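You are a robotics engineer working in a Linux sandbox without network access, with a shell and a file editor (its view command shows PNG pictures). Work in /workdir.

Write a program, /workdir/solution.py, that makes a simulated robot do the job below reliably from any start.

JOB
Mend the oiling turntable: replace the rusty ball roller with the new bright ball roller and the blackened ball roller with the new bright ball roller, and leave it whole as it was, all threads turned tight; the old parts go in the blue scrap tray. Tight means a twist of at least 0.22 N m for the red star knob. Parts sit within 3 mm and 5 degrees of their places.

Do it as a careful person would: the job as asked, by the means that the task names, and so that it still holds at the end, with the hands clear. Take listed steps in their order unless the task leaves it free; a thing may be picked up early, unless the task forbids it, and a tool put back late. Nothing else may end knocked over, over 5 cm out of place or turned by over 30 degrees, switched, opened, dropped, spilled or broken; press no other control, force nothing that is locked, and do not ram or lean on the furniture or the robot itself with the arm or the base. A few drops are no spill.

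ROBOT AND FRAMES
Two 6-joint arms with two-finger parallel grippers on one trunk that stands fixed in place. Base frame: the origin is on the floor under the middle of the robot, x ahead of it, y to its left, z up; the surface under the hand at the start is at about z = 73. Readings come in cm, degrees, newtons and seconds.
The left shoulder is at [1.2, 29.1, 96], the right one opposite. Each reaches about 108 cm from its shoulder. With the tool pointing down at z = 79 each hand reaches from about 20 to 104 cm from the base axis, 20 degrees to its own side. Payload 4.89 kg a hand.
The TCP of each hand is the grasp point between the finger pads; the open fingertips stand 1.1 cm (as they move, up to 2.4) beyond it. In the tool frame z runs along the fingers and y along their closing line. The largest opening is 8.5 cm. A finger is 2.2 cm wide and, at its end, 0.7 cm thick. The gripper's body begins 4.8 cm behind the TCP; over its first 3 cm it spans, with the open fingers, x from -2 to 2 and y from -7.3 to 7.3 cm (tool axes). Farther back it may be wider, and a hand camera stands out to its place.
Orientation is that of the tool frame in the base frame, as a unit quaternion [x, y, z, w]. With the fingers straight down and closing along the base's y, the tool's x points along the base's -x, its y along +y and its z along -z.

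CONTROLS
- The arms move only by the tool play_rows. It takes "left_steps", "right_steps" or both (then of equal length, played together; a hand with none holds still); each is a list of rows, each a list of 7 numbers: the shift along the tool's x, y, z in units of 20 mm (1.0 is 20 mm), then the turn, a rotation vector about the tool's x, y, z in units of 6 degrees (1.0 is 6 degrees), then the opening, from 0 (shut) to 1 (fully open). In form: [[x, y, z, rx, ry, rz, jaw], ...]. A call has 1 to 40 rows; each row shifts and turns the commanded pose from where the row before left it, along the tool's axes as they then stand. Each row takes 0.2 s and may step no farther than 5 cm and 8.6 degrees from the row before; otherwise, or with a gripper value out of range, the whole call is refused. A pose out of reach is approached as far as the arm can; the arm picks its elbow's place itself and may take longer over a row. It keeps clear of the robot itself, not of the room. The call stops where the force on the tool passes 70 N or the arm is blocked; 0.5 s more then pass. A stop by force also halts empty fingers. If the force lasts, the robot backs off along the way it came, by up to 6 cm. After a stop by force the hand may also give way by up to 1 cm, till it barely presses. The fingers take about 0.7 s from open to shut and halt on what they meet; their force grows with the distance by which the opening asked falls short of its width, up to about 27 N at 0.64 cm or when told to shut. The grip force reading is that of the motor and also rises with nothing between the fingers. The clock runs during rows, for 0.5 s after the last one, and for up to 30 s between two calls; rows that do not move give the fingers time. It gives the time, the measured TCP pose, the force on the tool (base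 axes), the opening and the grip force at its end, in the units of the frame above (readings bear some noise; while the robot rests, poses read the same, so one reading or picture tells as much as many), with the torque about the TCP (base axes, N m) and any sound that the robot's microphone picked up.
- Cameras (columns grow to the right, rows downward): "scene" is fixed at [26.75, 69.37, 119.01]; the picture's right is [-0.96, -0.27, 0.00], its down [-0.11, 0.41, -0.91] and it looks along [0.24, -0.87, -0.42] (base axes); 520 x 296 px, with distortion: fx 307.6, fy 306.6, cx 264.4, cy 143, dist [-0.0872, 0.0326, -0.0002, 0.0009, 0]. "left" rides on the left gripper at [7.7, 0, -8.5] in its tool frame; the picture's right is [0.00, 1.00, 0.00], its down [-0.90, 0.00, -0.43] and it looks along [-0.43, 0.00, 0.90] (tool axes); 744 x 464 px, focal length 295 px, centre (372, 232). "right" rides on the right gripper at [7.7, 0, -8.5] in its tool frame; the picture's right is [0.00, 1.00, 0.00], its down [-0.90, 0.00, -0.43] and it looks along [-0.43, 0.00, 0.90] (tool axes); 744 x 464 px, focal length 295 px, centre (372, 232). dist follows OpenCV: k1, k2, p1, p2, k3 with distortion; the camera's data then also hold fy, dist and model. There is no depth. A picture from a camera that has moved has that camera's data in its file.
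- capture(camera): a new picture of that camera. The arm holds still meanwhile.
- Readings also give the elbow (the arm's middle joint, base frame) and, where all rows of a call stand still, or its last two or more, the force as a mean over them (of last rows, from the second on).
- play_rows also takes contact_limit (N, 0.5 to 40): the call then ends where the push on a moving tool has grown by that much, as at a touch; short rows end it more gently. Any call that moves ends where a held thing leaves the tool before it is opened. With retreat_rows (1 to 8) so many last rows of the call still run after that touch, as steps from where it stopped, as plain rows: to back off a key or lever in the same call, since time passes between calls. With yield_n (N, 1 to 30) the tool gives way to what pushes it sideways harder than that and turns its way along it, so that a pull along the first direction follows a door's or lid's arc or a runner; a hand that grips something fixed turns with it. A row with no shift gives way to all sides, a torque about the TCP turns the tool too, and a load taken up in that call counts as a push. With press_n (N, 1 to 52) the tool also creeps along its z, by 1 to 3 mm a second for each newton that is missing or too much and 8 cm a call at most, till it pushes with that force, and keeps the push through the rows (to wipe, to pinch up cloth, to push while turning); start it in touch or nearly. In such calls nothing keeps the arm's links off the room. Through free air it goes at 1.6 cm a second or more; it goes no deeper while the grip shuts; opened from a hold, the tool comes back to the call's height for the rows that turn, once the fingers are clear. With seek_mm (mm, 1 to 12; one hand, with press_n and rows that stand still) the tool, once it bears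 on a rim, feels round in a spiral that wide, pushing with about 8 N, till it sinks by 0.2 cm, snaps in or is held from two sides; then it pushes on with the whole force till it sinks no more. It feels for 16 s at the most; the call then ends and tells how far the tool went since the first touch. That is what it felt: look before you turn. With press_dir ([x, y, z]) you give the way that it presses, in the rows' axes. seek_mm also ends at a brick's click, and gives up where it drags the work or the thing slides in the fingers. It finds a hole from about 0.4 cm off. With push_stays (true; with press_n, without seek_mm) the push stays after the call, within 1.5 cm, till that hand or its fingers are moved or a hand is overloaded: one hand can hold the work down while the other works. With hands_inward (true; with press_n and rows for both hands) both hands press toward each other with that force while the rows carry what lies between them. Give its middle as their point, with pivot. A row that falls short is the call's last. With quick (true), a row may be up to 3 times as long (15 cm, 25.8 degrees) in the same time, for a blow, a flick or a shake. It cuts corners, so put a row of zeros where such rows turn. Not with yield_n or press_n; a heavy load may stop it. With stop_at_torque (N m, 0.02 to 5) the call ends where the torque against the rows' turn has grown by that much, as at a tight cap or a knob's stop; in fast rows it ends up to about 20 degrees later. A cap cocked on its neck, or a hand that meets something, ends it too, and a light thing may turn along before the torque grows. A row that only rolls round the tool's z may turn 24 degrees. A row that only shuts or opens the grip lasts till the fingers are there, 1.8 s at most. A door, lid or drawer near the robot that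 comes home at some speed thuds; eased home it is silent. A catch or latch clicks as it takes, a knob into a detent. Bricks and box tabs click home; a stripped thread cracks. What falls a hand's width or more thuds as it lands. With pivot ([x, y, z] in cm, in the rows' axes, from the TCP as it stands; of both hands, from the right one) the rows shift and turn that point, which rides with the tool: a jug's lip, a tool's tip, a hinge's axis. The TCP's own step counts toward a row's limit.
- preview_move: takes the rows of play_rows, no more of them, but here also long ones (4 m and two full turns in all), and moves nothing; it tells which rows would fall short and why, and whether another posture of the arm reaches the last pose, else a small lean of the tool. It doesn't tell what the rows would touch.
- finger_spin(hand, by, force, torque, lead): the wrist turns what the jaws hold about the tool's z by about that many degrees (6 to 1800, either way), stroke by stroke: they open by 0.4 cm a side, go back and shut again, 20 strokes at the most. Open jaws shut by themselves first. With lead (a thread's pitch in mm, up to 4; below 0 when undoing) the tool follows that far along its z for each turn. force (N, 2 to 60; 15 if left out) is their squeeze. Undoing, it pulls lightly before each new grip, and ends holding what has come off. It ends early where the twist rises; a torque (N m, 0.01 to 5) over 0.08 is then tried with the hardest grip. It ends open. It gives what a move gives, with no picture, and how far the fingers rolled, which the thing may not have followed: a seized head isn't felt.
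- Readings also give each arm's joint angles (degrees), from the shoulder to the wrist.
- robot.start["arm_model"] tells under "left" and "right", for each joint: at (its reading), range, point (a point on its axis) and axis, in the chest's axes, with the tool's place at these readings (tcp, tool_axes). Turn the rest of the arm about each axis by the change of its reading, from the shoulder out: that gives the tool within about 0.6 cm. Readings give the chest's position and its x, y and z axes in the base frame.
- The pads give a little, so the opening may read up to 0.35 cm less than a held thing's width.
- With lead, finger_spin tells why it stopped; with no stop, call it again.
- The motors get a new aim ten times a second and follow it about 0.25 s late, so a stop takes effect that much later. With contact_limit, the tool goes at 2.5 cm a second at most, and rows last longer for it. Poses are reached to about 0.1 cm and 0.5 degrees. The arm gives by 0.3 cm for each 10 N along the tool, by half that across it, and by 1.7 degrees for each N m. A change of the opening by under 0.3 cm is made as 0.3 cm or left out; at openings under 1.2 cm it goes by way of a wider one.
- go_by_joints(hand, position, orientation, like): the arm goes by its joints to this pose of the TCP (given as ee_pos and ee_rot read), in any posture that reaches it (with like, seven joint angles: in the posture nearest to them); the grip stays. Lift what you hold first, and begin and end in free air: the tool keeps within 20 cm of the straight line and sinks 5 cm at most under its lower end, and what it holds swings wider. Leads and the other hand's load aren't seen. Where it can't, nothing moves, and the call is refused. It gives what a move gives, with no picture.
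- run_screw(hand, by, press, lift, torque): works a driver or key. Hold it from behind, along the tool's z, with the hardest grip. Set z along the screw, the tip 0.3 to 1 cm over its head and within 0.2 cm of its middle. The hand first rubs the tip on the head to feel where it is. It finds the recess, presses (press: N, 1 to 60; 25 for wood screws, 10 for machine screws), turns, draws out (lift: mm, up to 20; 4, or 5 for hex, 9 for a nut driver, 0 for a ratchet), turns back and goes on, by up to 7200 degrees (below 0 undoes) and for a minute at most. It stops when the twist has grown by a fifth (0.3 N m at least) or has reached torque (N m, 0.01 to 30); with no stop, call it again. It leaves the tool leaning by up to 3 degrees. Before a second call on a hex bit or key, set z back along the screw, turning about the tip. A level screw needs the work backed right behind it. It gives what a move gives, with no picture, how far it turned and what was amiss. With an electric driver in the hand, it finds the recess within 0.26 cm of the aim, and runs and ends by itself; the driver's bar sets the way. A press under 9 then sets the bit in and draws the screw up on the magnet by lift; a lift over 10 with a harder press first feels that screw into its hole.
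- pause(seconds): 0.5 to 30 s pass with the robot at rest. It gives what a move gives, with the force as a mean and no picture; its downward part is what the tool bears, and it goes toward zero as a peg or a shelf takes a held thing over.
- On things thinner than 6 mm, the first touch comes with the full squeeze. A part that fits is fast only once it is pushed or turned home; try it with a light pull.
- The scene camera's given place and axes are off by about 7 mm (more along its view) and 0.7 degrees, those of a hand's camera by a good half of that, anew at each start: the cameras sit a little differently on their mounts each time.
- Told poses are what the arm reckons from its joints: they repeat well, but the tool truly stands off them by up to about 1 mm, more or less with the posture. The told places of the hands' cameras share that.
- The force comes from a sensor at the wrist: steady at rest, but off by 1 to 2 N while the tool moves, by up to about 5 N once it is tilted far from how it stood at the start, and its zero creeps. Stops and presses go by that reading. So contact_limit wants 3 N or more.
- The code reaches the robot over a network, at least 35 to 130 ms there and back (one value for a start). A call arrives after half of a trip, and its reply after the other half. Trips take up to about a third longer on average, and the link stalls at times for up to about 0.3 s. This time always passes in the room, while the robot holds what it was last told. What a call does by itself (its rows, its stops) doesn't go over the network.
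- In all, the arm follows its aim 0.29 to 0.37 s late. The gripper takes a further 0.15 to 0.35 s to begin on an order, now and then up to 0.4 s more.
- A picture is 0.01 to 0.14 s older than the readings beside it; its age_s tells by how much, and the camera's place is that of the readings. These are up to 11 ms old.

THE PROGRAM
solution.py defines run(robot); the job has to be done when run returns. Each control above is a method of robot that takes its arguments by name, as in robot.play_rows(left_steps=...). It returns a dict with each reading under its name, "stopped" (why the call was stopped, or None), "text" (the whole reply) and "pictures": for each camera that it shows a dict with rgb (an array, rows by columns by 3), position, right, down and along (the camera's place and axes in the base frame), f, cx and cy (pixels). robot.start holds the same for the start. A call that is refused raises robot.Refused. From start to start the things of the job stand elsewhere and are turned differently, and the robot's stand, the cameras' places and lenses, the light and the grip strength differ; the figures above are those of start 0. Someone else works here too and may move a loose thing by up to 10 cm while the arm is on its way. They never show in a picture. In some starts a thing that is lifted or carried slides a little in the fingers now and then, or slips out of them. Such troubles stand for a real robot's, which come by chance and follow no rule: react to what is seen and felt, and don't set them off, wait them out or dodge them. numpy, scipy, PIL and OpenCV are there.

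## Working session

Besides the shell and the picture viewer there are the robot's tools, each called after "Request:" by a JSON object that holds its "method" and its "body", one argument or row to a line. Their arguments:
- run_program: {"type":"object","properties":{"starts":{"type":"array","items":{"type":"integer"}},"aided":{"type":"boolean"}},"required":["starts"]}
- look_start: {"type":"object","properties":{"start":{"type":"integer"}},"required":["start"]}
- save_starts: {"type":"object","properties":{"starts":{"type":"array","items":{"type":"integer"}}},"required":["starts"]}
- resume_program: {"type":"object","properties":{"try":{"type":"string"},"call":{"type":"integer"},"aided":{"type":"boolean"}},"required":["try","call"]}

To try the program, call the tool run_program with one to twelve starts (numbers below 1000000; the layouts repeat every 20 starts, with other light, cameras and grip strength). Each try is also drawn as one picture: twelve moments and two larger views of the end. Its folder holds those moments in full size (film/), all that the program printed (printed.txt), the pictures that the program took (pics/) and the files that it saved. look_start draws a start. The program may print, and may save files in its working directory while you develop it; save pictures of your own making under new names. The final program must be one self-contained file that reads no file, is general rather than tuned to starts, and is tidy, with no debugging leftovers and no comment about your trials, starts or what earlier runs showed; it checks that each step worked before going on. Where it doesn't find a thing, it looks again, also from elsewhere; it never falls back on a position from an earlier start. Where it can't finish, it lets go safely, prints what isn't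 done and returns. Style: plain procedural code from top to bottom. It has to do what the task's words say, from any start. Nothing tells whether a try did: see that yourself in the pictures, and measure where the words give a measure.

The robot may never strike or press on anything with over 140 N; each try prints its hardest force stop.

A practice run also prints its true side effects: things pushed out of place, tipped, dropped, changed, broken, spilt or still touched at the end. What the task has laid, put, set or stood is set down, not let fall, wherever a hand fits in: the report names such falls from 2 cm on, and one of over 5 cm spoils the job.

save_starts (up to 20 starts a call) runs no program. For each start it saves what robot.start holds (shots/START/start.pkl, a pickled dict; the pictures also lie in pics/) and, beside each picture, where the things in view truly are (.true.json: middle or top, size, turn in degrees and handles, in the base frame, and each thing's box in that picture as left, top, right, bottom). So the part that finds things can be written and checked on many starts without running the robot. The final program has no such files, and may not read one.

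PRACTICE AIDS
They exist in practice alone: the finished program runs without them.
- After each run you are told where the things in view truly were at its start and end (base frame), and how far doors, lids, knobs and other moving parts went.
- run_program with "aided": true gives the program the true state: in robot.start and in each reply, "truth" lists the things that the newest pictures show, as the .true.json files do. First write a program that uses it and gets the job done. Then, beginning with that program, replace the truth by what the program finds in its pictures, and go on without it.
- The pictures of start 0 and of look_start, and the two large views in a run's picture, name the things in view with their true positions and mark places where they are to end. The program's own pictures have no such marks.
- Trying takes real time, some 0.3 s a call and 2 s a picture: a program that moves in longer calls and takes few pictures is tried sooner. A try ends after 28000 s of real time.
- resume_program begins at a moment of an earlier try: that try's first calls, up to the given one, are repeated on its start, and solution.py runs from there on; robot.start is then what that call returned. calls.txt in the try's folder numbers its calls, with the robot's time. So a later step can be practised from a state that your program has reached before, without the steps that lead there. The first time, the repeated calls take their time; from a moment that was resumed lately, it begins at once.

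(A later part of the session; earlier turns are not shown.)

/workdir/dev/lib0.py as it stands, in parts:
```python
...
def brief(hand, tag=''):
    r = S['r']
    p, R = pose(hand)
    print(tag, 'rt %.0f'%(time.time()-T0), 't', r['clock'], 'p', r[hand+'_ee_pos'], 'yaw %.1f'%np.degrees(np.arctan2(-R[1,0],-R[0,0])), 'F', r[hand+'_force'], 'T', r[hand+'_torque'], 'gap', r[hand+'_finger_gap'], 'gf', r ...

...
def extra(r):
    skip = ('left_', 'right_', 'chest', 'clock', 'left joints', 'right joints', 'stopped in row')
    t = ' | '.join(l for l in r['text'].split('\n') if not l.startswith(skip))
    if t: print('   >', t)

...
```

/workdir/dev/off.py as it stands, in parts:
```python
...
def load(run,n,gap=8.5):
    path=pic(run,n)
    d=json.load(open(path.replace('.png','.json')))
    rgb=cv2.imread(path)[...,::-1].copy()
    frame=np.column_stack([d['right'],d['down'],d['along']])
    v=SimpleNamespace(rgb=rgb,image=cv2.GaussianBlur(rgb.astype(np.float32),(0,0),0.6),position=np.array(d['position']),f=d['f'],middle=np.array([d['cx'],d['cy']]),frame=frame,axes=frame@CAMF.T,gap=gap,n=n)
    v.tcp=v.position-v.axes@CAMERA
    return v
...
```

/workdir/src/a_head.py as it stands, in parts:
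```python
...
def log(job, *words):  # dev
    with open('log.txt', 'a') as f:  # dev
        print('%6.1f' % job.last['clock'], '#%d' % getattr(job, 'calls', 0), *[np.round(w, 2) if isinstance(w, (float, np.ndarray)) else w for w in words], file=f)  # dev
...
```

```bash
cd /workdir; f(){ echo "=== $1"; awk "/DROPPING $2/{p=1} p" runs/030_start$1/log.txt | grep -vE "   (measure|pocket|spot) " | cut -c1-${4:-230} | sed 's/stopped in row/sir/; s/(left hand)//; s/the force on the tool changed.*/force/' | head -$3; }; f 114 second 22; f 60 first 22 330
```

```text
=== 114
 613.4 #426 DROPPING second new roller [0.59 0.7  1.   0.76] p [ 39.95 -16.89  13.73] F [-0.1, -0.9, -0.1] Tz 0.01 gap 2.75 gf 39.8 J7 -1.7 
 617.7 #428 MISHAP the second new roller left the fingers p [ 39.94 -16.84  14.67] F [-0.1, -0.4, -0.7] Tz -0.01 gap 0.0 gf 29.2 J7 -1.1 
 624.9 #435    rough [(0.08, [42.2, -16.4, 1.5])]
 628.7 #439    rough [(0.19, [31.9, -7.0, 1.5]), (0.24, [49.5, -9.0, 1.3]), (0.22, [49.6, -9.0, 1.3]), (0.2, [31.8, -7.0, 1.5])]
 642.3 #443    rough [(0.29, [49.3, -9.5, 1.2])]
 648.0 #448    pose 0.25 [49.27 -9.47  1.15] [ 0.19 -0.19 -0.96]
 648.0 #448 FOUND second new roller [49.27 -9.47 -0.56] [ 0.19 -0.19 -0.96] T [41.5, -11.7, 75.9] y-88.0 t0
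 648.0 #449 attitude second new roller -44.86 -45.0 room 0.0
 657.6 #452 MISHAP a finger met something beside the second new roller p [ 51.36 -11.55   5.01] F [0.5, -0.7, 1.7] Tz -0.02 gap 4.36 gf 0.2 J7 -3.5 sir 23 : force
 665.9 #459    rough [(0.3, [49.3, -8.9, 1.2])]
 671.5 #464    pose 0.27 [49.21 -9.48  1.15] [ 0.19 -0.19 -0.96]
 671.5 #464 FOUND second new roller [49.21 -9.48 -0.56] [ 0.19 -0.19 -0.96] T [41.5, -11.7, 75.9] y-88.0 t0
 671.5 #465 attitude second new roller 135.14 33.0 room 0.0
 683.8 #469 MISHAP a finger met something beside the second new roller p [ 51.   -11.04   5.11] F [0.3, -0.7, 0.5] Tz 0.0 gap 4.39 gf 0.5 J7 175.1 sir 3 : force
 692.8 #476    rough [(0.29, [49.3, -9.5, 1.2])]
 698.3 #481    pose 0.26 [49.28 -9.47  1.15] [ 0.19 -0.29 -0.94]
 698.3 #481 FOUND second new roller [49.28 -9.47 -0.56] [ 0.19 -0.29 -0.94] T [41.5, -11.7, 75.9] y-88.0 t0
 698.3 #482 attitude second new roller -57.27 -45.0 room 0.0
 707.9 #485 MISHAP a finger met something beside the second new roller p [ 50.94 -11.98   5.  ] F [0.2, 0.0, 0.6] Tz 0.01 gap 4.39 gf 0.1 J7 -10.6 sir 23 : force
 716.4 #492    rough [(0.28, [49.3, -9.0, 1.2])]
 721.9 #497    pose 0.27 [49.25 -9.5   1.15] [ 0.19 -0.29 -0.94]
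 721.9 #497 FOUND second new roller [49.25 -9.5  -0.56] [ 0.19 -0.29 -0.94] T [41.5, -11.7, 75.9] y-88.0 t0
=== 60
 365.8 #254 DROPPING first new roller [0.79 0.71 0.69 0.39] p [ 44.35 -14.07  12.69] F [1.3, -0.5, -0.2] Tz -0.02 gap 2.76 gf 43.5 J7 -5.5 
 369.8 #256 MISHAP the first new roller left the fingers p [ 44.33 -14.1   13.69] F [1.0, 0.0, -0.2] Tz -0.01 gap 0.0 gf 31.6 J7 -5.9 
 377.0 #263    rough [(0.15, [45.5, -16.8, 1.5])]
 382.4 #268    pose 0.24 [ 44.64 -18.64   1.5 ] [-0.33 -0.93 -0.19]
 382.4 #268 FOUND first new roller [ 44.64 -18.64  -0.21] [-0.33 -0.93 -0.19] T [44.8, -18.7, 74.4] y158.0 t90
 382.4 #269 attitude first new roller -109.43 0.0 room 1.01
 394.6 #273 closed first new roller p [ 44.54 -18.61   3.31] F [1.0, -0.5, 1.2] Tz -0.02 gap 2.81 gf 42.6 J7 -62.3 
 397.5 #275 spot first new roller [74.  24.8] free 9.68
 405.6 #277 carried first new roller p [74.03 24.89 13.63] F [1.1, -0.3, -0.3] Tz -0.01 gap 2.81 gf 43.3 J7 -106.5 
 405.6 #278 attitude first new roller 0.0 -45.0 room 2.77
 415.3 #282 set down first new roller [0. 0. 0.] -0.17 p [73.62 24.68  3.32] F [2.0, -0.3, 2.2] Tz 0.0 gap 2.81 gf 42.9 J7 3.7 sir 10 : force
 416.9 #283 let go first new roller [73.96 24.79 -0.17] p [73.62 24.69  3.31] F [1.7, 0.0, 1.4] Tz -0.01 gap 4.24 gf 0.0 J7 3.7 
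 422.6 #288    rough [(0.35, [74.0, 25.3, 1.5])]
 427.9 #293    pose 0.31 [73.97 25.3   1.5 ] [0.94 0.04 0.33]
 427.9 #293 FOUND first new roller [73.97 25.3  -0.21] [0.94 0.04 0.33] T [73.8, 25.2, 74.4] y-93.0 t75
 427.9 #294 attitude first new roller 2.54 -45.0 room 1.51
 433.2 #296 STOP sir 7 : the arm was blocked; the commanded pose is now the measured one p [74.61 24.77 16.05] F [0.1, 1.2, -0.6] Tz 0.1 gap 4.44 gf 0.0 J7 3.9 stopped in row 7 (left hand): the arm was blocked; the commanded pose 
 434.4 #297 STOP sir 3 : the arm was blocked; the commanded pose is now the measured one p [74.97 24.88 16.12] F [0.4, 1.4, -0.2] Tz 0.11 gap 4.44 gf 0.0 J7 3.7 stopped in row 3 (left hand): the arm was blocked; the commanded pose 
 434.4 #297 SHORT [77.02 25.44 15.5 ] clock: 434.4 | left_ee_pos: [74.97, 24.88, 89.11] | left_ee_rot: [-0.019, 0.949, -0.006, -0.315] | left_force: [0.4, 1.4, -0.2] | left_torque: [-0.16, 0.07, 0.11] | left_finger_gap: 4.44 | left_gripper_force: 0.0 | left_joint angles: [2.2, 60.1, 0.0, 33.8, 57.3, 87.4, 3.7] | left_elbow: [42.
 434.4 #297 MISHAP the hand did not get where it was sent p [74.97 24.88 16.12] F [0.4, 1.4, -0.2] Tz 0.11 gap 4.44 gf 0.0 J7 3.7 sir 3 : the arm was blocked; the commanded pose 
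 437.7 #301    rough [(0.32, [74.1, 25.3, 1.3])]
 443.4 #306    pose 0.3 [74.03 25.29  1.5 ] [0.94 0.04 0.33]
```

```bash
cd /workdir; f(){ echo "=== $1"; awk "/DROPPING $2/{p=1} p" runs/030_start$1/log.txt | grep -vE "   (measure|pocket|spot) " | cut -c1-${4:-230} | sed 's/stopped in row/sir/; s/(left hand)//; s/the force on the tool changed.*/force/' | head -$3; }; f 63 first 26; f 67 first 40; f 69 second 36
```

```text
=== 63
 356.3 #252 DROPPING first new roller [0.58 0.39 0.78 0.29] p [ 38.87 -32.17  11.91] F [0.1, -1.1, -0.9] Tz -0.01 gap 2.81 gf 29.2 J7 -23.6 
 360.1 #254 MISHAP the first new roller left the fingers p [ 38.89 -32.19  12.93] F [-0.1, -0.5, 0.3] Tz -0.02 gap 0.0 gf 23.1 J7 -23.4 
 367.6 #261    rough [(0.31, [39.1, -32.4, 1.0])]
 373.0 #266    pose 0.3 [ 39.02 -32.34   1.15] [ 0.19 -0.19 -0.96]
 373.0 #266 FOUND first new roller [ 39.02 -32.34  -0.56] [ 0.19 -0.19 -0.96] T [32.0, -35.9, 74.4] y171.0 t0
 373.0 #269 attitude first new roller -44.86 0.0 room 0.0
 383.6 #273 MISHAP a finger met something beside the first new roller p [ 39.01 -32.37   4.01] F [0.8, -0.8, 1.1] Tz -0.01 gap 4.36 gf 0.0 J7 12.1 sir 8 : force
 390.1 #279    rough [(0.31, [39.0, -32.4, 1.2])]
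 395.4 #284    pose 0.3 [ 39.01 -32.37   1.15] [ 0.19 -0.19 -0.96]
 395.4 #284 FOUND first new roller [ 39.01 -32.37  -0.56] [ 0.19 -0.19 -0.96] T [32.0, -35.9, 74.4] y171.0 t0
 395.4 #288 attitude first new roller -44.86 0.0 room 0.0
 405.8 #292 MISHAP a finger met something beside the first new roller p [ 39.01 -32.4    4.01] F [-0.1, -0.6, 1.2] Tz -0.01 gap 4.45 gf 0.3 J7 11.7 sir 7 : force
 412.1 #298    rough [(0.3, [39.0, -32.3, 1.2])]
 417.6 #303    pose 0.29 [ 39.   -32.38   1.15] [ 0.19 -0.19 -0.96]
 417.6 #303 FOUND first new roller [ 39.   -32.38  -0.56] [ 0.19 -0.19 -0.96] T [32.0, -35.9, 74.4] y171.0 t0
 417.6 #307 attitude first new roller -44.86 0.0 room 0.0
 428.9 #311 MISHAP a finger met something beside the first new roller p [ 39.06 -32.4    4.  ] F [0.1, -0.3, 0.7] Tz 0.01 gap 4.36 gf 0.1 J7 11.8 sir 8 : force
 435.2 #317    rough [(0.29, [39.1, -32.4, 1.0])]
 440.7 #322    pose 0.29 [ 39.03 -32.36   1.15] [ 0.19 -0.19 -0.96]
 440.7 #322 FOUND first new roller [ 39.03 -32.36  -0.56] [ 0.19 -0.19 -0.96] T [32.0, -35.9, 74.4] y171.0 t0
 440.7 #326 attitude first new roller -44.86 0.0 room 0.0
 451.3 #330 MISHAP a finger met something beside the first new roller p [ 39.02 -32.37   4.  ] F [0.1, 0.0, 0.9] Tz -0.01 gap 4.39 gf 0.2 J7 11.8 sir 8 : force
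 457.6 #336    rough [(0.3, [39.1, -32.2, 1.2])]
 463.0 #341    pose 0.29 [ 39.04 -32.39   1.15] [ 0.19 -0.19 -0.96]
 463.0 #341 FOUND first new roller [ 39.04 -32.39  -0.56] [ 0.19 -0.19 -0.96] T [32.0, -35.9, 74.4] y171.0 t0
 463.0 #345 attitude first new roller -44.86 0.0 room 0.0
=== 67
 366.5 #252 DROPPING first new roller [0.85 0.41 0.6  0.28] p [ 27.49 -25.23  13.65] F [-0.2, 0.6, -0.4] Tz 0.02 gap 2.75 gf 28.6 J7 121.4 
 370.5 #254 MISHAP the first new roller left the fingers p [ 27.53 -25.25  14.68] F [-0.2, 0.7, -0.2] Tz 0.01 gap 0.0 gf 23.2 J7 121.0 
 377.6 #261    rough [(0.13, [26.7, -22.5, 1.9])]
 383.0 #266    pose 0.11 [ 26.4  -22.28   1.68] [-0.08 -0.92 -0.39]
 394.0 #275    rough [(0.27, [27.5, -37.5, 1.2])]
 399.5 #280    pose 0.26 [ 27.55 -37.55   1.15] [ 0.46  0.02 -0.89]
 399.5 #280 FOUND first new roller [ 27.55 -37.55  -0.56] [ 0.46  0.02 -0.89] T [27.4, -37.5, 74.4] y138.0 t154
 399.5 #281 attitude first new roller 2.92 -45.0 room 0.0
 407.5 #284 MISHAP a finger met something beside the first new roller p [ 30.5  -37.41  10.19] F [0.2, 1.8, 2.8] Tz 0.13 gap 4.45 gf 0.1 J7 46.8 sir 13 : force
 412.5 #289    rough [(0.27, [27.5, -37.6, 1.2])]
 418.1 #294    pose 0.27 [ 27.49 -37.48   1.15] [ 0.39  0.11 -0.92]
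 418.1 #294 FOUND first new roller [ 27.49 -37.48  -0.56] [ 0.39  0.11 -0.92] T [27.4, -37.5, 74.4] y138.0 t154
 418.1 #295 attitude first new roller -164.68 33.0 room 0.0
 427.1 #298 MISHAP a finger met something beside the first new roller p [ 29.75 -36.89   8.11] F [-0.3, 1.2, 3.3] Tz 0.08 gap 4.45 gf 0.3 J7 -112.9 sir 18 : force
 436.0 #305    rough [(0.28, [27.5, -37.5, 1.2])]
 441.6 #310    pose 0.29 [ 27.48 -37.51   1.15] [ 0.39  0.11 -0.92]
 441.6 #310 FOUND first new roller [ 27.48 -37.51  -0.56] [ 0.39  0.11 -0.92] T [27.4, -37.5, 74.4] y138.0 t154
 441.6 #311 attitude first new roller 15.32 0.0 room 0.4
 455.2 #316 closed first new roller p [ 27.5  -37.49   2.91] F [-0.4, 1.0, 0.9] Tz 0.04 gap 2.75 gf 29.1 J7 80.9 
 458.2 #318 spot first new roller [60.  27.6] free 11.06
 460.1 #319 STOP sir 7 : the held thing left the tool; the commanded pose is now the measured one p [ 27.46 -37.47  15.69] F [-0.1, 0.6, 0.2] Tz -0.02 gap 0.0 gf 23.5 J7 80.9 stopped in row 7 (left hand): the
 460.1 #319 MISHAP the first new roller left the fingers p [ 27.46 -37.47  15.69] F [-0.1, 0.6, 0.2] Tz -0.02 gap 0.0 gf 23.5 J7 80.9 sir 7 : the held thing left the tool; the comman
 465.4 #324    rough [(0.19, [25.1, -39.9, 1.7])]
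 471.0 #329    pose 0.17 [ 24.31 -39.69   1.1 ] [-0.18 -0.22 -0.96]
 471.0 #329 FOUND first new roller [ 24.31 -39.69  -0.61] [-0.18 -0.22 -0.96] T [28.2, -35.3, 74.4] y-131.0 t90
 471.0 #332 attitude first new roller -129.85 0.0 room 0.16
 484.4 #337 closed first new roller p [ 24.34 -39.77   3.19] F [-0.9, 0.9, 0.9] Tz 0.01 gap 2.96 gf 29.2 J7 -61.7 
 487.3 #339 spot first new roller [60.  27.6] free 11.06
 498.3 #341 carried first new roller p [59.74 27.68 16.  ] F [-0.4, 0.0, -0.3] Tz 0.04 gap 2.96 gf 28.1 J7 -128.8 
 498.3 #342 attitude first new roller -110.0 -45.0 room 2.65
 507.8 #345 set down first new roller [0. 0. 0.] -0.03 p [60.43 28.55  3.45] F [-1.7, -0.9, 3.7] Tz 0.14 gap 2.96 gf 29.0 J7 -126.8 sir 9 : force
 509.1 #346 let go first new roller [59.99 27.55 -0.04] p [60.43 28.56  3.45] F [-1.9, -0.6, 3.5] Tz 0.15 gap 4.24 gf 0.1 J7 -127.2 
 518.3 #353    rough [(0.27, [61.5, 30.1, 1.5])]
 523.6 #358    pose 0.23 [61.28 30.11  1.5 ] [-0.48 -0.87 -0.05]
 523.6 #358 FOUND first new roller [61.28 30.11 -0.21] [-0.48 -0.87 -0.05] T [53.6, -5.6, 75.9] y-77.0 t0
 523.6 #359 attitude first new roller 61.08 33.0 room 2.81
 538.0 #364 closed first new roller p [60.77 29.16  3.04] F [0.2, -0.6, -1.4] Tz 0.08 gap 2.96 gf 29.0 J7 70.6 
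 541.8 #366 spot first new roller [60.  27.6] free 11.06
 544.1 #368 carried first new roller p [59.97 27.64  8.34] F [-0.3, 1.0, -0.2] Tz 0.01 gap 2.96 gf 28.2 J7 61.8 
 544.1 #369 attitude first new roller -110.0 -45.0 room 2.54
=== 69
 541.9 #389 DROPPING second new roller [0.15 0.94 0.64 0.52] p [ 40.56 -25.28  12.7 ] F [0.0, -1.0, 0.5] Tz 0.01 gap 2.76 gf 32.1 J7 -7.2 
 545.6 #391 MISHAP the second new roller left the fingers p [ 40.53 -25.3   13.74] F [-0.8, -0.1, 1.4] Tz -0.01 gap 0.0 gf 23.2 J7 -7.4 
 552.9 #398    rough [(0.13, [39.5, -25.3, 1.3])]
 558.3 #403    pose 0.1 [ 39.54 -25.21   1.33] [ 0.95  0.08 -0.31]
 564.0 #408    rough [(0.35, [37.2, -27.3, 1.2]), (0.22, [49.0, -21.2, 1.4]), (0.22, [48.7, -21.1, 1.7]), (0.12, [44.9, -36.9, 4.9])]
 577.6 #412    rough [(0.23, [37.1, -27.3, 1.7])]
 582.6 #417    pose 0.26 [ 37.26 -27.31   0.98] [ 0.12 -0.08 -0.99]
 582.6 #417 FOUND second new roller [ 37.26 -27.31  -0.73] [ 0.12 -0.08 -0.99] T [48.8, -21.0, 74.4] y-1.0 t90
 582.6 #419 attitude second new roller -212.46 33.0 room 0.0
 594.4 #423 MISHAP a finger met something beside the second new roller p [ 39.03 -28.43   4.26] F [1.0, 1.0, 2.4] Tz 0.16 gap 4.4 gf 0.0 J7 -163.6 sir 4 : force
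 604.1 #430    rough [(0.23, [37.1, -27.3, 1.5])]
 609.7 #435    pose 0.24 [ 37.25 -27.27   1.15] [ 0.12 -0.08 -0.99]
 609.7 #435 FOUND second new roller [ 37.25 -27.27  -0.56] [ 0.12 -0.08 -0.99] T [48.8, -21.0, 74.4] y-1.0 t90
 609.7 #437 attitude second new roller -32.46 0.0 room 0.0
 620.6 #441 MISHAP a finger met something beside the second new roller p [ 37.25 -27.27   4.  ] F [-0.1, -0.3, 1.5] Tz 0.01 gap 4.4 gf 0.5 J7 23.0 sir 8 : force
 627.0 #447    rough [(0.2, [37.2, -27.3, 1.2])]
 632.3 #452    pose 0.19 [ 37.17 -27.28   1.15] [ 0.12 -0.08 -0.99]
 632.3 #452 FOUND second new roller [ 37.17 -27.28  -0.56] [ 0.12 -0.08 -0.99] T [48.8, -21.0, 74.4] y-1.0 t90
 632.3 #454 attitude second new roller -212.46 33.0 room 0.0
 643.9 #458 MISHAP a finger met something beside the second new roller p [ 38.88 -28.32   4.23] F [1.2, 1.1, 2.6] Tz 0.18 gap 4.4 gf 0.1 J7 -163.8 sir 4 : force
 653.5 #465    rough [(0.28, [37.2, -27.2, 1.2])]
 658.9 #470    pose 0.25 [ 37.16 -27.29   1.15] [ 0.08 -0.18 -0.98]
 658.9 #470 FOUND second new roller [ 37.16 -27.29  -0.56] [ 0.08 -0.18 -0.98] T [48.8, -21.0, 74.4] y-1.0 t90
 658.9 #472 attitude second new roller 115.08 33.0 room 0.0
 665.2 #475 SHORT [ 38.16 -29.42  15.5 ] clock: 665.2 | left_ee_pos: [37.53, -29.32, 88.48] | left_ee_rot: [0.818, -0.522, -0.205, -0.131] | left_force: [0.3, 0.3, 1.3] | left_torque: [-0.12, -0.04, 0.05] | left_finger_gap: 4.4 | 
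 665.2 #475 MISHAP the hand did not get where it was sent p [ 37.53 -29.32  15.5 ] F [0.3, 0.3, 1.3] Tz 0.05 gap 4.4 gf 0.1 J7 173.2 
 672.2 #481    rough [(0.18, [37.1, -27.2, 1.2])]
 677.8 #486    pose 0.14 [ 37.15 -27.3    0.98] [ 0.12 -0.08 -0.99]
 683.5 #491    rough [(0.28, [49.0, -21.1, 1.3]), (0.33, [37.3, -27.3, 1.0]), (0.2, [49.0, -20.1, 1.3]), (0.14, [31.2, -39.5, 5.1])]
 697.3 #495    rough [(0.31, [37.3, -27.4, 1.0])]
 702.4 #500    pose 0.27 [ 37.26 -27.35   0.98] [ 0.08 -0.18 -0.98]
 702.4 #500 FOUND second new roller [ 37.26 -27.35  -0.73] [ 0.08 -0.18 -0.98] T [48.8, -21.0, 74.4] y-1.0 t90
 702.4 #502 attitude second new roller 115.08 33.0 room 0.0
 711.9 #505 MISHAP a finger met something beside the second new roller p [ 37.91 -29.16   7.58] F [-0.1, 1.3, 1.6] Tz 0.04 gap 4.4 gf 0.1 J7 173.4 
 714.3 #507 SHORT [ 37.91 -29.16  15.5 ] clock: 714.3 | left_ee_pos: [37.8, -28.9, 82.45] | left_ee_rot: [0.813, -0.517, -0.226, -0.143] | left_force: [0.1, 1.5, 1.5] | left_torque: [-0.28, -0.07, 0.07] | left_finger_gap: 4.4 | le
 714.3 #507 MISHAP the hand did not get where it was sent p [ 37.8  -28.9    9.47] F [0.1, 1.5, 1.5] Tz 0.07 gap 4.4 gf 0.0 J7 173.3 
```

```bash
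cd /workdir; for s in 114 61 62 65 66 68 69; do echo "=== $s"; awk "/DROPPING/{p=1} /put back the disc/{p=0} p" runs/030_start$s/log.txt | grep -E "DROPPING|MISHAP|FOUND.*\] \[|attitude|   pose|STOP|free " | sed -E 's/ p \[.*//; s/ (new )?roller//; s/^ *[0-9.]+ //; s/ +/ /g' | cut -c1-130 | head -42 | awk '{printf "%s | ", $0} /MISHAP|attitude/{printf "\n"}'; echo; done
```

```text
=== 114
#230 DROPPING rusty [0.53 0.41 0.9 0.6 ] | #232 MISHAP the rusty left the fingers | 
#244 pose 0.24 [36.07 -5.59 4.12] [-0.69 -0.27 0.67] | #244 FOUND rusty [36.07 -5.59 2.41] [-0.69 -0.27 0.67] T [36.3, -5.5, 76.7] y-107.0 t49 | #250 attitude rusty 21.32 0.0 room 0.35 | 
#259 attitude rusty 100.0 0.0 room 1.49 | 
#276 pose 0.33 [35.95 19.86 1.8 ] [ 0.12 -0.93 0.34] | #276 FOUND rusty [35.95 19.86 0.09] [ 0.12 -0.93 0.34] T [35.9, 20.3, 74.8] y-17.0 t75 | #286 attitude first 0.0 0.0 room 3.72 | 
#295 DROPPING first [0.98 0.83 0.46 0.17] | #297 MISHAP the first left the fingers | 
#308 pose 0.25 [35.97 -5.3 3.82] [-0.36 0.11 0.93] | #308 FOUND first [35.97 -5.3 2.11] [-0.36 0.11 0.93] T [36.1, -5.3, 76.6] y-114.0 t29 | #309 attitude first -197.71 0.0 room 2.63 | 
#315 STOP stopped in row 4 (left hand): the held thing left the tool; the commanded pose is now the measured one | #315 MISHAP the first left the fingers | 
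#327 pose 0.26 [36.04 -5.44 3.82] [-0.43 0.04 0.9 ] | #327 FOUND first [36.04 -5.44 2.11] [-0.43 0.04 0.9 ] T [36.2, -5.4, 76.5] y-115.0 t26 | #328 attitude first -185.31 0.0 room 1.95 | 
#335 spot first [28. 6.] free 7.35 | #338 attitude first -160.0 25.86 room 2.02 | 
#350 attitude first -40.0 0.0 room 2.41 | 
#361 attitude first -170.0 0.0 room 1.28 | 
#385 attitude blackened 0.0 0.0 room 2.35 | 
#395 attitude blackened -70.0 0.0 room 0.9 | 
#416 attitude second -50.0 0.0 room 0.61 | 
#426 DROPPING second [0.59 0.7 1. 0.76] | #428 MISHAP the second left the fingers | 
#448 pose 0.25 [49.27 -9.47 1.15] [ 0.19 -0.19 -0.96] | #448 FOUND second [49.27 -9.47 -0.56] [ 0.19 -0.19 -0.96] T [41.5, -11.7, 75.9] y-88.0 t0 | #449 attitude second -44.86 -45.0 room 0.0 | 
#452 MISHAP a finger met something beside the second | 
#464 pose 0.27 [49.21 -9.48 1.15] [ 0.19 -0.19 -0.96] | #464 FOUND second [49.21 -9.48 -0.56] [ 0.19 -0.19 -0.96] T [41.5, -11.7, 75.9] y-88.0 t0 | #465 attitude second 135.14 33.0 room 0.0 | 
#469 MISHAP a finger met something beside the second | 
#481 pose 0.26 [49.28 -9.47 1.15] [ 0.19 -0.29 -0.94] | #481 FOUND second [49.28 -9.47 -0.56] [ 0.19 -0.29 -0.94] T [41.5, -11.7, 75.9] y-88.0 t0 | #482 attitude second -57.27 -45.0 room 0.0 | 
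#485 MISHAP a finger met something beside the second | 
#497 pose 0.27 [49.25 -9.5 1.15] [ 0.19 -0.29 -0.94] | #497 FOUND second [49.25 -9.5 -0.56] [ 0.19 -0.29 -0.94] T [41.5, -11.7, 75.9] y-88.0 t0 | 
=== 61
#196 DROPPING rusty [0.02 0.16 0.62 0.02] | #198 STOP stopped in row 3 (left hand): the held thing left the tool; the commanded pose is now the measured one | #198 MISHAP the rusty left the fingers | 
#209 pose 0.24 [ 42.09 -19.6 3.77] [-0.84 0.02 0.54] | #209 FOUND rusty [ 42.09 -19.6 2.06] [-0.84 0.02 0.54] T [42.2, -19.7, 76.7] y-96.0 t58 | #215 attitude rusty -1.66 0.0 room 5.18 | 
#224 attitude rusty -60.0 0.0 room 1.47 | 
#241 pose 0.34 [30.6 15.23 1.63] [-0.48 0.88 0.03] | #241 FOUND rusty [30.6 15.23 -0.08] [-0.48 0.88 0.03] T [30.7, 14.9, 74.8] y-149.0 t90 | #251 attitude first 80.0 0.0 room 0.63 | 
#260 DROPPING first [0.45 0.45 0.26 0.1 ] | #262 MISHAP the first left the fingers | 
#282 pose 0.31 [ 23.99 -31.53 1.5 ] [-0.16 0.94 0.3 ] | #282 FOUND first [ 23.99 -31.53 -0.21] [-0.16 0.94 0.3 ] T [24.0, -31.9, 74.4] y-155.0 t75 | #286 attitude first -80.07 0.0 room 0.0 | 
#289 MISHAP a finger met something beside the first | 
#300 pose 0.32 [ 24.01 -31.54 1.45] [-0.16 0.94 0.3 ] | #300 FOUND first [ 24.01 -31.54 -0.26] [-0.16 0.94 0.3 ] T [24.0, -31.9, 74.4] y-155.0 t75 | #304 attitude first -170.07 0.0 room 0.0 | 
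#311 spot first [61.6 20. ] free 10.0 | #314 attitude first 0.0 -45.0 room 3.02 | 
#330 pose 0.3 [61.44 18.92 1.33] [ 0.94 -0.21 0.25] | #330 FOUND first [61.44 18.92 -0.38] [ 0.94 -0.21 0.25] T [61.1, 18.9, 74.4] y177.0 t75 | #331 attitude first -12.78 0.0 room 3.99 | 
#338 spot first [61.6 20. ] free 10.0 | #341 attitude first 0.0 -45.0 room 3.02 | 
#355 pose 0.31 [61.7 19.48 1.5 ] [1. 0.03 0.04] | #355 FOUND first [61.7 19.48 -0.21] [1. 0.03 0.04] T [61.4, 19.4, 74.4] y-90.0 t90 | #356 attitude first 1.45 -45.0 room 2.78 | 
#363 spot first [61.6 20. ] free 10.0 | #366 attitude first 0.0 33.0 room 3.04 | 
#376 attitude first 0.0 0.0 room 3.11 | 
#386 attitude first 0.0 0.0 room 4.85 | 
#406 attitude blackened 0.0 0.0 room 2.44 | 
#416 attitude blackened -70.0 0.0 room 1.52 | 
#437 attitude second -80.0 0.0 room 1.53 | 
#447 DROPPING second [0.19 0.71 0.91 0.14] | #449 MISHAP the second left the fingers | 
#461 pose 0.09 [ 40.71 -35.2 1.68] [-0.47 -0.81 -0.34] | #475 pose 0.32 [ 36.67 -40.66 1.15] [ 0. 0. -1.] | #475 FOUND second [ 36.67 -40.66 -0.56] [ 0. 0. -1.] T [36.5, -40.7, 74.4] y9.0 t180 | #478 attitude second 0.0 0.0 room 0.0 | 

=== 62
#197 DROPPING rusty [0.7 0.4 0.34 0.55] | #199 MISHAP the rusty left the fingers | 
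#210 pose 0.29 [ 46.12 -14.76 3.95] [ 0.76 -0.23 0.6 ] | #210 FOUND rusty [ 46.12 -14.76 2.24] [ 0.76 -0.23 0.6 ] T [45.9, -14.8, 76.7] y-89.0 t54 | #216 attitude rusty -16.43 0.0 room 3.82 | 
#224 attitude rusty -70.0 0.0 room 1.57 | 
#241 pose 0.36 [41.34 16.69 1.5 ] [ 0.32 -0.95 0.02] | #241 FOUND rusty [41.34 16.69 -0.21] [ 0.32 -0.95 0.02] T [41.1, 16.9, 74.8] y-161.0 t90 | #251 attitude first -10.0 0.0 room 1.36 | 
#259 DROPPING first [0.66 0.51 0.07 0.35] | #261 MISHAP the first left the fingers | 
#268 attitude first -10.0 0.0 room 0.89 | 
#278 attitude first -10.0 0.0 room 4.62 | 
#303 attitude blackened 0.0 0.0 room 2.37 | 
#313 attitude blackened -70.0 0.0 room 1.16 | 
#334 attitude second -10.0 0.0 room 1.43 | 
#344 DROPPING second [0.05 0.08 0.64 0.09] | #346 MISHAP the second left the fingers | 
#357 pose 0.21 [ 31.34 -23.53 2.87] [-0.72 0.14 0.68] | #357 FOUND second [ 31.34 -23.53 1.16] [-0.72 0.14 0.68] T [31.4, -23.6, 75.7] y-111.0 t45 | #358 attitude second -11.14 33.0 room 0.9 | 
#365 spot second [39.2 34.4] free 9.67 | #368 attitude second -10.0 -14.18 room 3.91 | 
#378 attitude second 0.0 0.0 room 2.9 | 
#387 STOP stopped in row 4 (left hand): the held thing left the tool; the commanded pose is now the measured one | #387 MISHAP the second left the fingers | 
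#406 pose 0.31 [37.59 43.64 2.15] [-0.13 0.24 0.96] | #406 FOUND second [37.59 43.64 0.44] [-0.13 0.24 0.96] T [37.6, 43.6, 74.4] y-105.0 t0 | #407 attitude second 117.43 -15.85 room 0.0 | 
#414 spot second [39.2 34.4] free 9.67 | #417 attitude second 100.0 0.0 room 5.49 | 
#428 attitude second 0.0 0.0 room 2.06 | 
#438 attitude second 0.0 0.0 room 2.33 | 

=== 65
#196 DROPPING rusty [0.35 0.02 0.83 0.84] | #198 MISHAP the rusty left the fingers | 
#209 pose 0.17 [ 44.2 -12.41 1.63] [ 0.95 -0.12 -0.29] | #209 FOUND rusty [ 44.2 -12.41 -0.08] [ 0.95 -0.12 -0.29] T [43.1, -12.0, 77.1] y-81.0 t0 | #215 attitude rusty -7.3 0.0 room 0.0 | 
#218 MISHAP a finger met something beside the rusty | 
#228 pose 0.18 [ 43.9 -12.52 2.13] [-0.43 0.04 0.9 ] | #228 FOUND rusty [ 43.9 -12.52 0.42] [-0.43 0.04 0.9 ] T [43.1, -12.0, 77.1] y-81.0 t0 | #235 attitude rusty -5.31 0.0 room 0.0 | 
#238 MISHAP a finger met something beside the rusty | 
#248 pose 0.17 [ 44.42 -12.5 1.63] [ 0.98 -0.16 -0.11] | #248 FOUND rusty [ 44.42 -12.5 -0.08] [ 0.98 -0.16 -0.11] T [43.1, -12.0, 77.1] y-81.0 t0 | #255 attitude rusty 80.87 0.0 room 0.0 | 
#258 MISHAP a finger met something beside the rusty | 
#269 pose 0.17 [ 43.91 -11.86 1.63] [-0.13 0.95 -0.28] | #269 FOUND rusty [ 43.91 -11.86 -0.08] [-0.13 0.95 -0.28] T [43.1, -12.0, 77.1] y-81.0 t0 | #275 attitude rusty -82.26 0.0 room 0.0 | 
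#279 MISHAP a finger met something beside the rusty | 
#290 pose 0.29 [ 43.1 -12.02 4.52] [-0.1 0.04 0.99] | #296 attitude rusty 20.0 0.0 room 5.21 | 
#306 attitude rusty -40.0 0.0 room 1.38 | 
#327 attitude first 0.0 0.0 room 3.19 | 
#336 DROPPING first [0.19 0.91 0.17 0.86] | #338 MISHAP the first left the fingers | 
#357 pose 0.3 [ 31.46 -12.24 1.15] [ 0.07 0.09 -0.99] | #357 FOUND first [ 31.46 -12.24 -0.56] [ 0.07 0.09 -0.99] T [31.4, -12.3, 74.4] y25.0 t180 | #358 attitude first 52.52 -45.0 room 1.44 | 
#365 spot first [56. 29.6] free 11.01 | #368 attitude first 10.0 -45.0 room 1.94 | 
#383 pose 0.29 [55.1 29.56 1.68] [0.96 0.2 0.2 ] | #383 FOUND first [55.1 29.56 -0.03] [0.96 0.2 0.2 ] T [55.0, 29.6, 74.4] y-117.0 t75 | #384 attitude first 12.02 -45.0 room 2.31 | 
#391 spot first [56. 29.6] free 11.01 | #394 attitude first 10.0 33.0 room 4.36 | 
#404 attitude first 0.0 0.0 room 6.84 | 
#414 attitude first 0.0 0.0 room 5.19 | 
#439 attitude blackened 10.0 0.0 room 2.52 | 
#449 attitude blackened -60.0 0.0 room 1.52 | 
#470 attitude second 0.0 0.0 room 2.06 | 
#478 DROPPING second [0.75 0.35 0.9 0.56] | #480 MISHAP the second left the fingers | 
#491 pose 0.12 [ 31.66 -20.78 1.85] [-0.9 -0.12 0.41] | 
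=== 66
#196 DROPPING rusty [0.39 0.4 0.25 0.66] | #198 MISHAP the rusty left the fingers | 
#209 pose 0.3 [ 40.63 -23.52 3.82] [0.45 0.14 0.88] | #209 FOUND rusty [ 40.63 -23.52 2.11] [0.45 0.14 0.88] T [40.5, -23.5, 76.6] y-107.0 t29 | #215 attitude rusty 17.12 0.0 room 3.78 | 
#224 attitude rusty 100.0 0.0 room 1.52 | 
#245 attitude first 90.0 0.0 room 1.33 | 
#254 DROPPING first [0.82 0.15 0.76 0.19] | #256 MISHAP the first left the fingers | 
#268 pose 0.19 [ 30.72 -33.27 1.63] [-0.95 0.16 -0.25] | #268 FOUND first [ 30.72 -33.27 -0.08] [-0.95 0.16 -0.25] T [29.9, -31.9, 75.8] y-103.0 t38 | #271 attitude first -9.67 0.0 room 0.0 | 
#275 MISHAP a finger met something beside the first | 
#285 pose 0.25 [ 29.85 -32.15 2.82] [-0.18 -0.26 0.95] | #285 FOUND first [ 29.85 -32.15 1.11] [-0.18 -0.26 0.95] T [29.8, -32.1, 75.5] y-102.0 t21 | #286 attitude first 54.87 18.57 room 0.65 | 
#293 spot first [48. 18.4] free 11.16 | #296 attitude first 50.0 0.0 room 7.27 | 
#307 attitude first 20.0 0.0 room 5.76 | 
#317 attitude first 20.0 0.0 room 4.15 | 
#342 attitude blackened 0.0 0.0 room 2.66 | 
#352 attitude blackened -80.0 0.0 room 0.99 | 
#373 attitude second -10.0 0.0 room 0.96 | 
#381 DROPPING second [0.32 0.12 0.17 0.31] | #383 MISHAP the second left the fingers | 
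#390 attitude second 0.0 0.0 room 0.95 | 
#400 attitude second 0.0 0.0 room 2.64 | 

=== 68
#193 DROPPING rusty [0.45 0.39 0.65 0.94] | #195 MISHAP the rusty left the fingers | 
#206 pose 0.27 [42.85 2.78 3.95] [0.68 0.08 0.73] | #206 FOUND rusty [42.85 2.78 2.24] [0.68 0.08 0.73] T [42.6, 2.7, 76.7] y-92.0 t50 | #212 attitude rusty 6.55 0.0 room 2.42 | 
#220 attitude rusty 60.0 0.0 room 1.5 | 
#237 pose 0.31 [38.87 26.09 1.58] [ 0.52 0.85 -0.02] | #237 FOUND rusty [38.87 26.09 -0.14] [ 0.52 0.85 -0.02] T [38.6, 25.9, 74.8] y-31.0 t90 | #247 attitude first 0.0 0.0 room 1.23 | 
#255 DROPPING first [0.36 0.52 0.68 0.75] | #257 MISHAP the first left the fingers | 
#264 attitude first 0.0 0.0 room 1.23 | 
#275 attitude first 0.0 0.0 room 2.09 | 
#296 attitude blackened 0.0 0.0 room 2.3 | 
#306 attitude blackened 70.0 0.0 room 1.52 | 
#327 attitude second 0.0 0.0 room 1.39 | 
#335 DROPPING second [0.31 0.14 0.96 0.05] | #337 MISHAP the second left the fingers | 
#348 pose 0.2 [ 31.54 -19.18 2.65] [-0.79 0.31 0.53] | #348 FOUND second [ 31.54 -19.18 0.94] [-0.79 0.31 0.53] T [31.7, -19.3, 75.8] y-101.0 t61 | #349 attitude second -21.72 0.0 room 0.84 | 
#356 spot second [72.8 36. ] free 8.84 | #359 attitude second -170.0 -45.0 room 1.41 | 
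#374 attitude second 10.0 0.0 room 1.93 | 
#377 MISHAP a part is not where it was last seen | 
#391 attitude second -30.0 0.0 room 1.67 | 
#401 attitude second -30.0 0.0 room 2.89 | 

=== 69
#198 DROPPING rusty [0.5 0.71 0.76 0.46] | #200 MISHAP the rusty left the fingers | 
#219 attitude rusty 80.0 0.0 room 0.23 | 
#230 attitude rusty 80.0 0.0 room 1.55 | 
#250 attitude first 10.0 0.0 room 1.68 | 
#259 DROPPING first [0.4 0.63 0.41 0.03] | #261 MISHAP the first left the fingers | 
#272 pose 0.12 [ 37.36 -23.61 1.63] [ 0.16 -0.97 0.16] | #282 attitude first 60.0 0.0 room 0.59 | 
#296 attitude first 50.0 0.0 room 2.54 | 
#348 attitude blackened 10.0 0.0 room 1.41 | 
#358 attitude blackened 80.0 0.0 room 1.55 | 
#379 attitude second -60.0 0.0 room 0.51 | 
#389 DROPPING second [0.15 0.94 0.64 0.52] | #391 MISHAP the second left the fingers | 
#403 pose 0.1 [ 39.54 -25.21 1.33] [ 0.95 0.08 -0.31] | #417 pose 0.26 [ 37.26 -27.31 0.98] [ 0.12 -0.08 -0.99] | #417 FOUND second [ 37.26 -27.31 -0.73] [ 0.12 -0.08 -0.99] T [48.8, -21.0, 74.4] y-1.0 t90 | #419 attitude second -212.46 33.0 room 0.0 | 
#423 MISHAP a finger met something beside the second | 
#435 pose 0.24 [ 37.25 -27.27 1.15] [ 0.12 -0.08 -0.99] | #435 FOUND second [ 37.25 -27.27 -0.56] [ 0.12 -0.08 -0.99] T [48.8, -21.0, 74.4] y-1.0 t90 | #437 attitude second -32.46 0.0 room 0.0 | 
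#441 MISHAP a finger met something beside the second | 
#452 pose 0.19 [ 37.17 -27.28 1.15] [ 0.12 -0.08 -0.99] | #452 FOUND second [ 37.17 -27.28 -0.56] [ 0.12 -0.08 -0.99] T [48.8, -21.0, 74.4] y-1.0 t90 | #454 attitude second -212.46 33.0 room 0.0 | 
#458 MISHAP a finger met something beside the second | 
#470 pose 0.25 [ 37.16 -27.29 1.15] [ 0.08 -0.18 -0.98] | #470 FOUND second [ 37.16 -27.29 -0.56] [ 0.08 -0.18 -0.98] T [48.8, -21.0, 74.4] y-1.0 t90 | #472 attitude second 115.08 33.0 room 0.0 | 
#475 MISHAP the hand did not get where it was sent | 
#486 pose 0.14 [ 37.15 -27.3 0.98] [ 0.12 -0.08 -0.99] | #500 pose 0.27 [ 37.26 -27.35 0.98] [ 0.08 -0.18 -0.98] | #500 FOUND second [ 37.26 -27.35 -0.73] [ 0.08 -0.18 -0.98] T [48.8, -21.0, 74.4] y-1.0 t90 | #502 attitude second 115.08 33.0 room 0.0 | 
#505 MISHAP a finger met something beside the second | 
#507 MISHAP the hand did not get where it was sent | 
#509 MISHAP the hand did not get where it was sent | 
#511 MISHAP the hand did not get where it was sent | 
#513 MISHAP the hand did not get where it was sent | 
#515 MISHAP the hand did not get where it was sent | 
```

```bash
cd /workdir; grep -E "set down disc|carried disc|STOP" runs/030_start114/log.txt | cut -c1-170; python3 - <<'E'
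import re,glob,numpy as np
out={}
for f in sorted(glob.glob('/workdir/runs/02[2-4]_start*/log.txt')+glob.glob('/workdir/runs/030_start*/log.txt')):
    L=open(f).read(); st=np.array(re.search(r'stud \[(.*?)\]',L).group(1).split(),float)
    n=int(f.split('start')[1].split('/')[0])
    d={}
    for m in re.finditer(r'spot (knob|washer|disc) \[([-0-9. ]*)\] free (\S+)',L):
        p=np.array(m.group(2).split(),float); d[m.group(1)]=(round(p[0]-st[0]),round(p[1]-st[1]),float(m.group(3)))
    out[n%20]=(st[:2].round().tolist(),d)
for k in sorted(out): print(k,out[k])
E
python3 - <<'E'
import pickle,numpy as np
s=pickle.load(open('/workdir/shots/0/start.pkl','rb'))
m=s['arm_model']['left']
print(m if not isinstance(m,dict) else {k:v for k,v in m.items()})
E
```

```text
 208.0 #135 STOP stopped in row 3 (left hand): the held thing left the tool; the commanded pose is now the measured one p [43.34 -5.31 12.37] F [0.5, -0.2, 0.2] Tz 0.0 ga
 272.8 #187 carried disc p [50.03 24.78 17.67] F [0.3, -1.1, -3.1] Tz 0.01 gap 4.36 gf 39.6 J7 35.1 
 282.1 #192 set down disc [0. 0. 0.] 2.38 p [50.14 24.75  5.9 ] F [0.8, -2.1, -0.4] Tz -0.03 gap 4.32 gf 38.0 J7 35.0 stopped in row 5 (left hand): the force on the tool 
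 287.8 #197 set down disc [-0.35  0.    0.  ] 2.34 p [49.68 24.81  5.86] F [-0.1, -1.2, -2.5] Tz 0.02 gap 4.32 gf 38.3 J7 35.0 stopped in row 3 (left hand): the force on 
 294.9 #202 set down disc [-0.18 -0.3   0.  ] 0.2 p [49.91 24.51  3.72] F [-0.2, -0.6, -1.5] Tz 0.0 gap 4.16 gf 39.5 J7 35.0 stopped in row 6 (left hand): the force on th
 452.6 #315 STOP stopped in row 4 (left hand): the held thing left the tool; the commanded pose is now the measured one p [35.98 -5.29  8.09] F [0.0, -0.6, -0.2] Tz 0.0 g
0 ([54.0, -9.0], {'disc': (5, 23, 12.03), 'knob': (0, -18, 7.6), 'washer': (-13, 11, 6.79)})
1 ([49.0, -18.0], {'disc': (1, 22, 12.03), 'knob': (-7, -16, 6.99), 'washer': (-12, 12, 6.79)})
2 ([52.0, -14.0], {'disc': (4, 39, 12.03), 'knob': (-8, 16, 7.52), 'washer': (2, 19, 7.61)})
3 ([56.0, -9.0], {'disc': (-3, 22, 12.03), 'knob': (-7, -16, 7.52), 'washer': (-15, -8, 6.51)})
4 ([55.0, -24.0], {'disc': (5, 41, 12.09), 'knob': (0, 18, 7.6), 'washer': (-11, 13, 7.08)})
5 ([51.0, -12.0], {'disc': (-1, 22, 12.0), 'knob': (-14, 10, 7.38), 'washer': (-23, 6, 6.99)})
6 ([47.0, -24.0], {'disc': (2, 22, 12.0), 'knob': (13, 36, 7.64), 'washer': (-10, 12, 5.6)})
7 ([49.0, -11.0], {'disc': (-2, 22, 12.0), 'knob': (-10, -14, 6.56), 'washer': (-12, 10, 5.95)})
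8 ([49.0, 1.0], {'disc': (5, 32, 11.63), 'knob': (8, -16, 7.52), 'washer': (-7, -16, 7.52)})
9 ([54.0, -11.0], {'disc': (5, 32, 12.17), 'knob': (0, -17, 7.6), 'washer': (-12, 13, 7.55)})
10 ([55.0, -10.0], {'disc': (-5, 22, 12.15), 'knob': (0, -17, 7.6), 'washer': (11, 30, 7.68)})
11 ([54.0, -7.0], {'disc': (12, 20, 12.15), 'knob': (1, -17, 7.6), 'washer': (-16, -8, 7.64)})
12 ([49.0, -13.0], {'disc': (0, 23, 12.03), 'knob': (0, -16, 6.4)})
13 ([48.0, -7.0], {'disc': (0, 22, 12.0), 'knob': (0, -17, 7.6), 'washer': (-9, -15, 7.0)})
14 ([43.0, -5.0], {'disc': (7, 30, 9.88), 'knob': (2, -18, 7.6), 'washer': (-14, -11, 7.55)})
15 ([52.0, -8.0], {'disc': (4, 28, 12.0), 'knob': (0, -17, 7.6), 'washer': (9, -15, 7.69)})
16 ([50.0, -17.0], {'disc': (6, 37, 12.0), 'knob': (5, 18, 7.59), 'washer': (-12, 12, 7.08)})
17 ([52.0, -9.0], {'disc': (5, 31, 12.15), 'knob': (0, -17, 7.6), 'washer': (-16, -6, 6.6)})
18 ([46.0, -9.0], {'disc': (3, 23, 12.0), 'knob': (0, -17, 7.6), 'washer': (9, -15, 7.0)})
19 ([54.0, -14.0], {'disc': (4, 23, 11.68), 'knob': (-17, 5, 7.38), 'washer': (-11, 13, 7.12)})
{'at': [20.35, 11.48, 0.0, 83.91, 95.41, 90.0, 20.39], 'range': [[-170.0, 170.0], [-95.0, 112.0], [0.0, 0.0], [2.0, 164.0], [-66.0, 273.0], [-170.0, 170.0], [-175.0, 175.0]], 'point': [[6.0, 42.0, 0.0], [1.2, 29.06, 0.0], [1.2, 29.06, 0.0], [13.68, 38.4, 41.65], [50.28, 24.83, 37.97], [45.86, 12.92, 37.97], [55.24, 9.44, 27.98]], 'axis': [[0.0, 0.0, -1.0], [0.3478, 0.9376, 0.0], [0.0, 0.0, 0.0], [0.3478, 0.9376, 0.0], [-0.3478, -0.9376, 0.0], [0.9376, -0.3478, 0.0005], [-0.0005, 0.0002, 1.0]], 'slides': [False, False, False, False, False, False, False], 'tcp': [55.25, 9.44, 13.77], 'tool_axes': [[-1.0, -0.0008, -0.0005], [-0.0008, 1.0, -0.0002], [0.0005, -0.0002, -1.0]]}
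```

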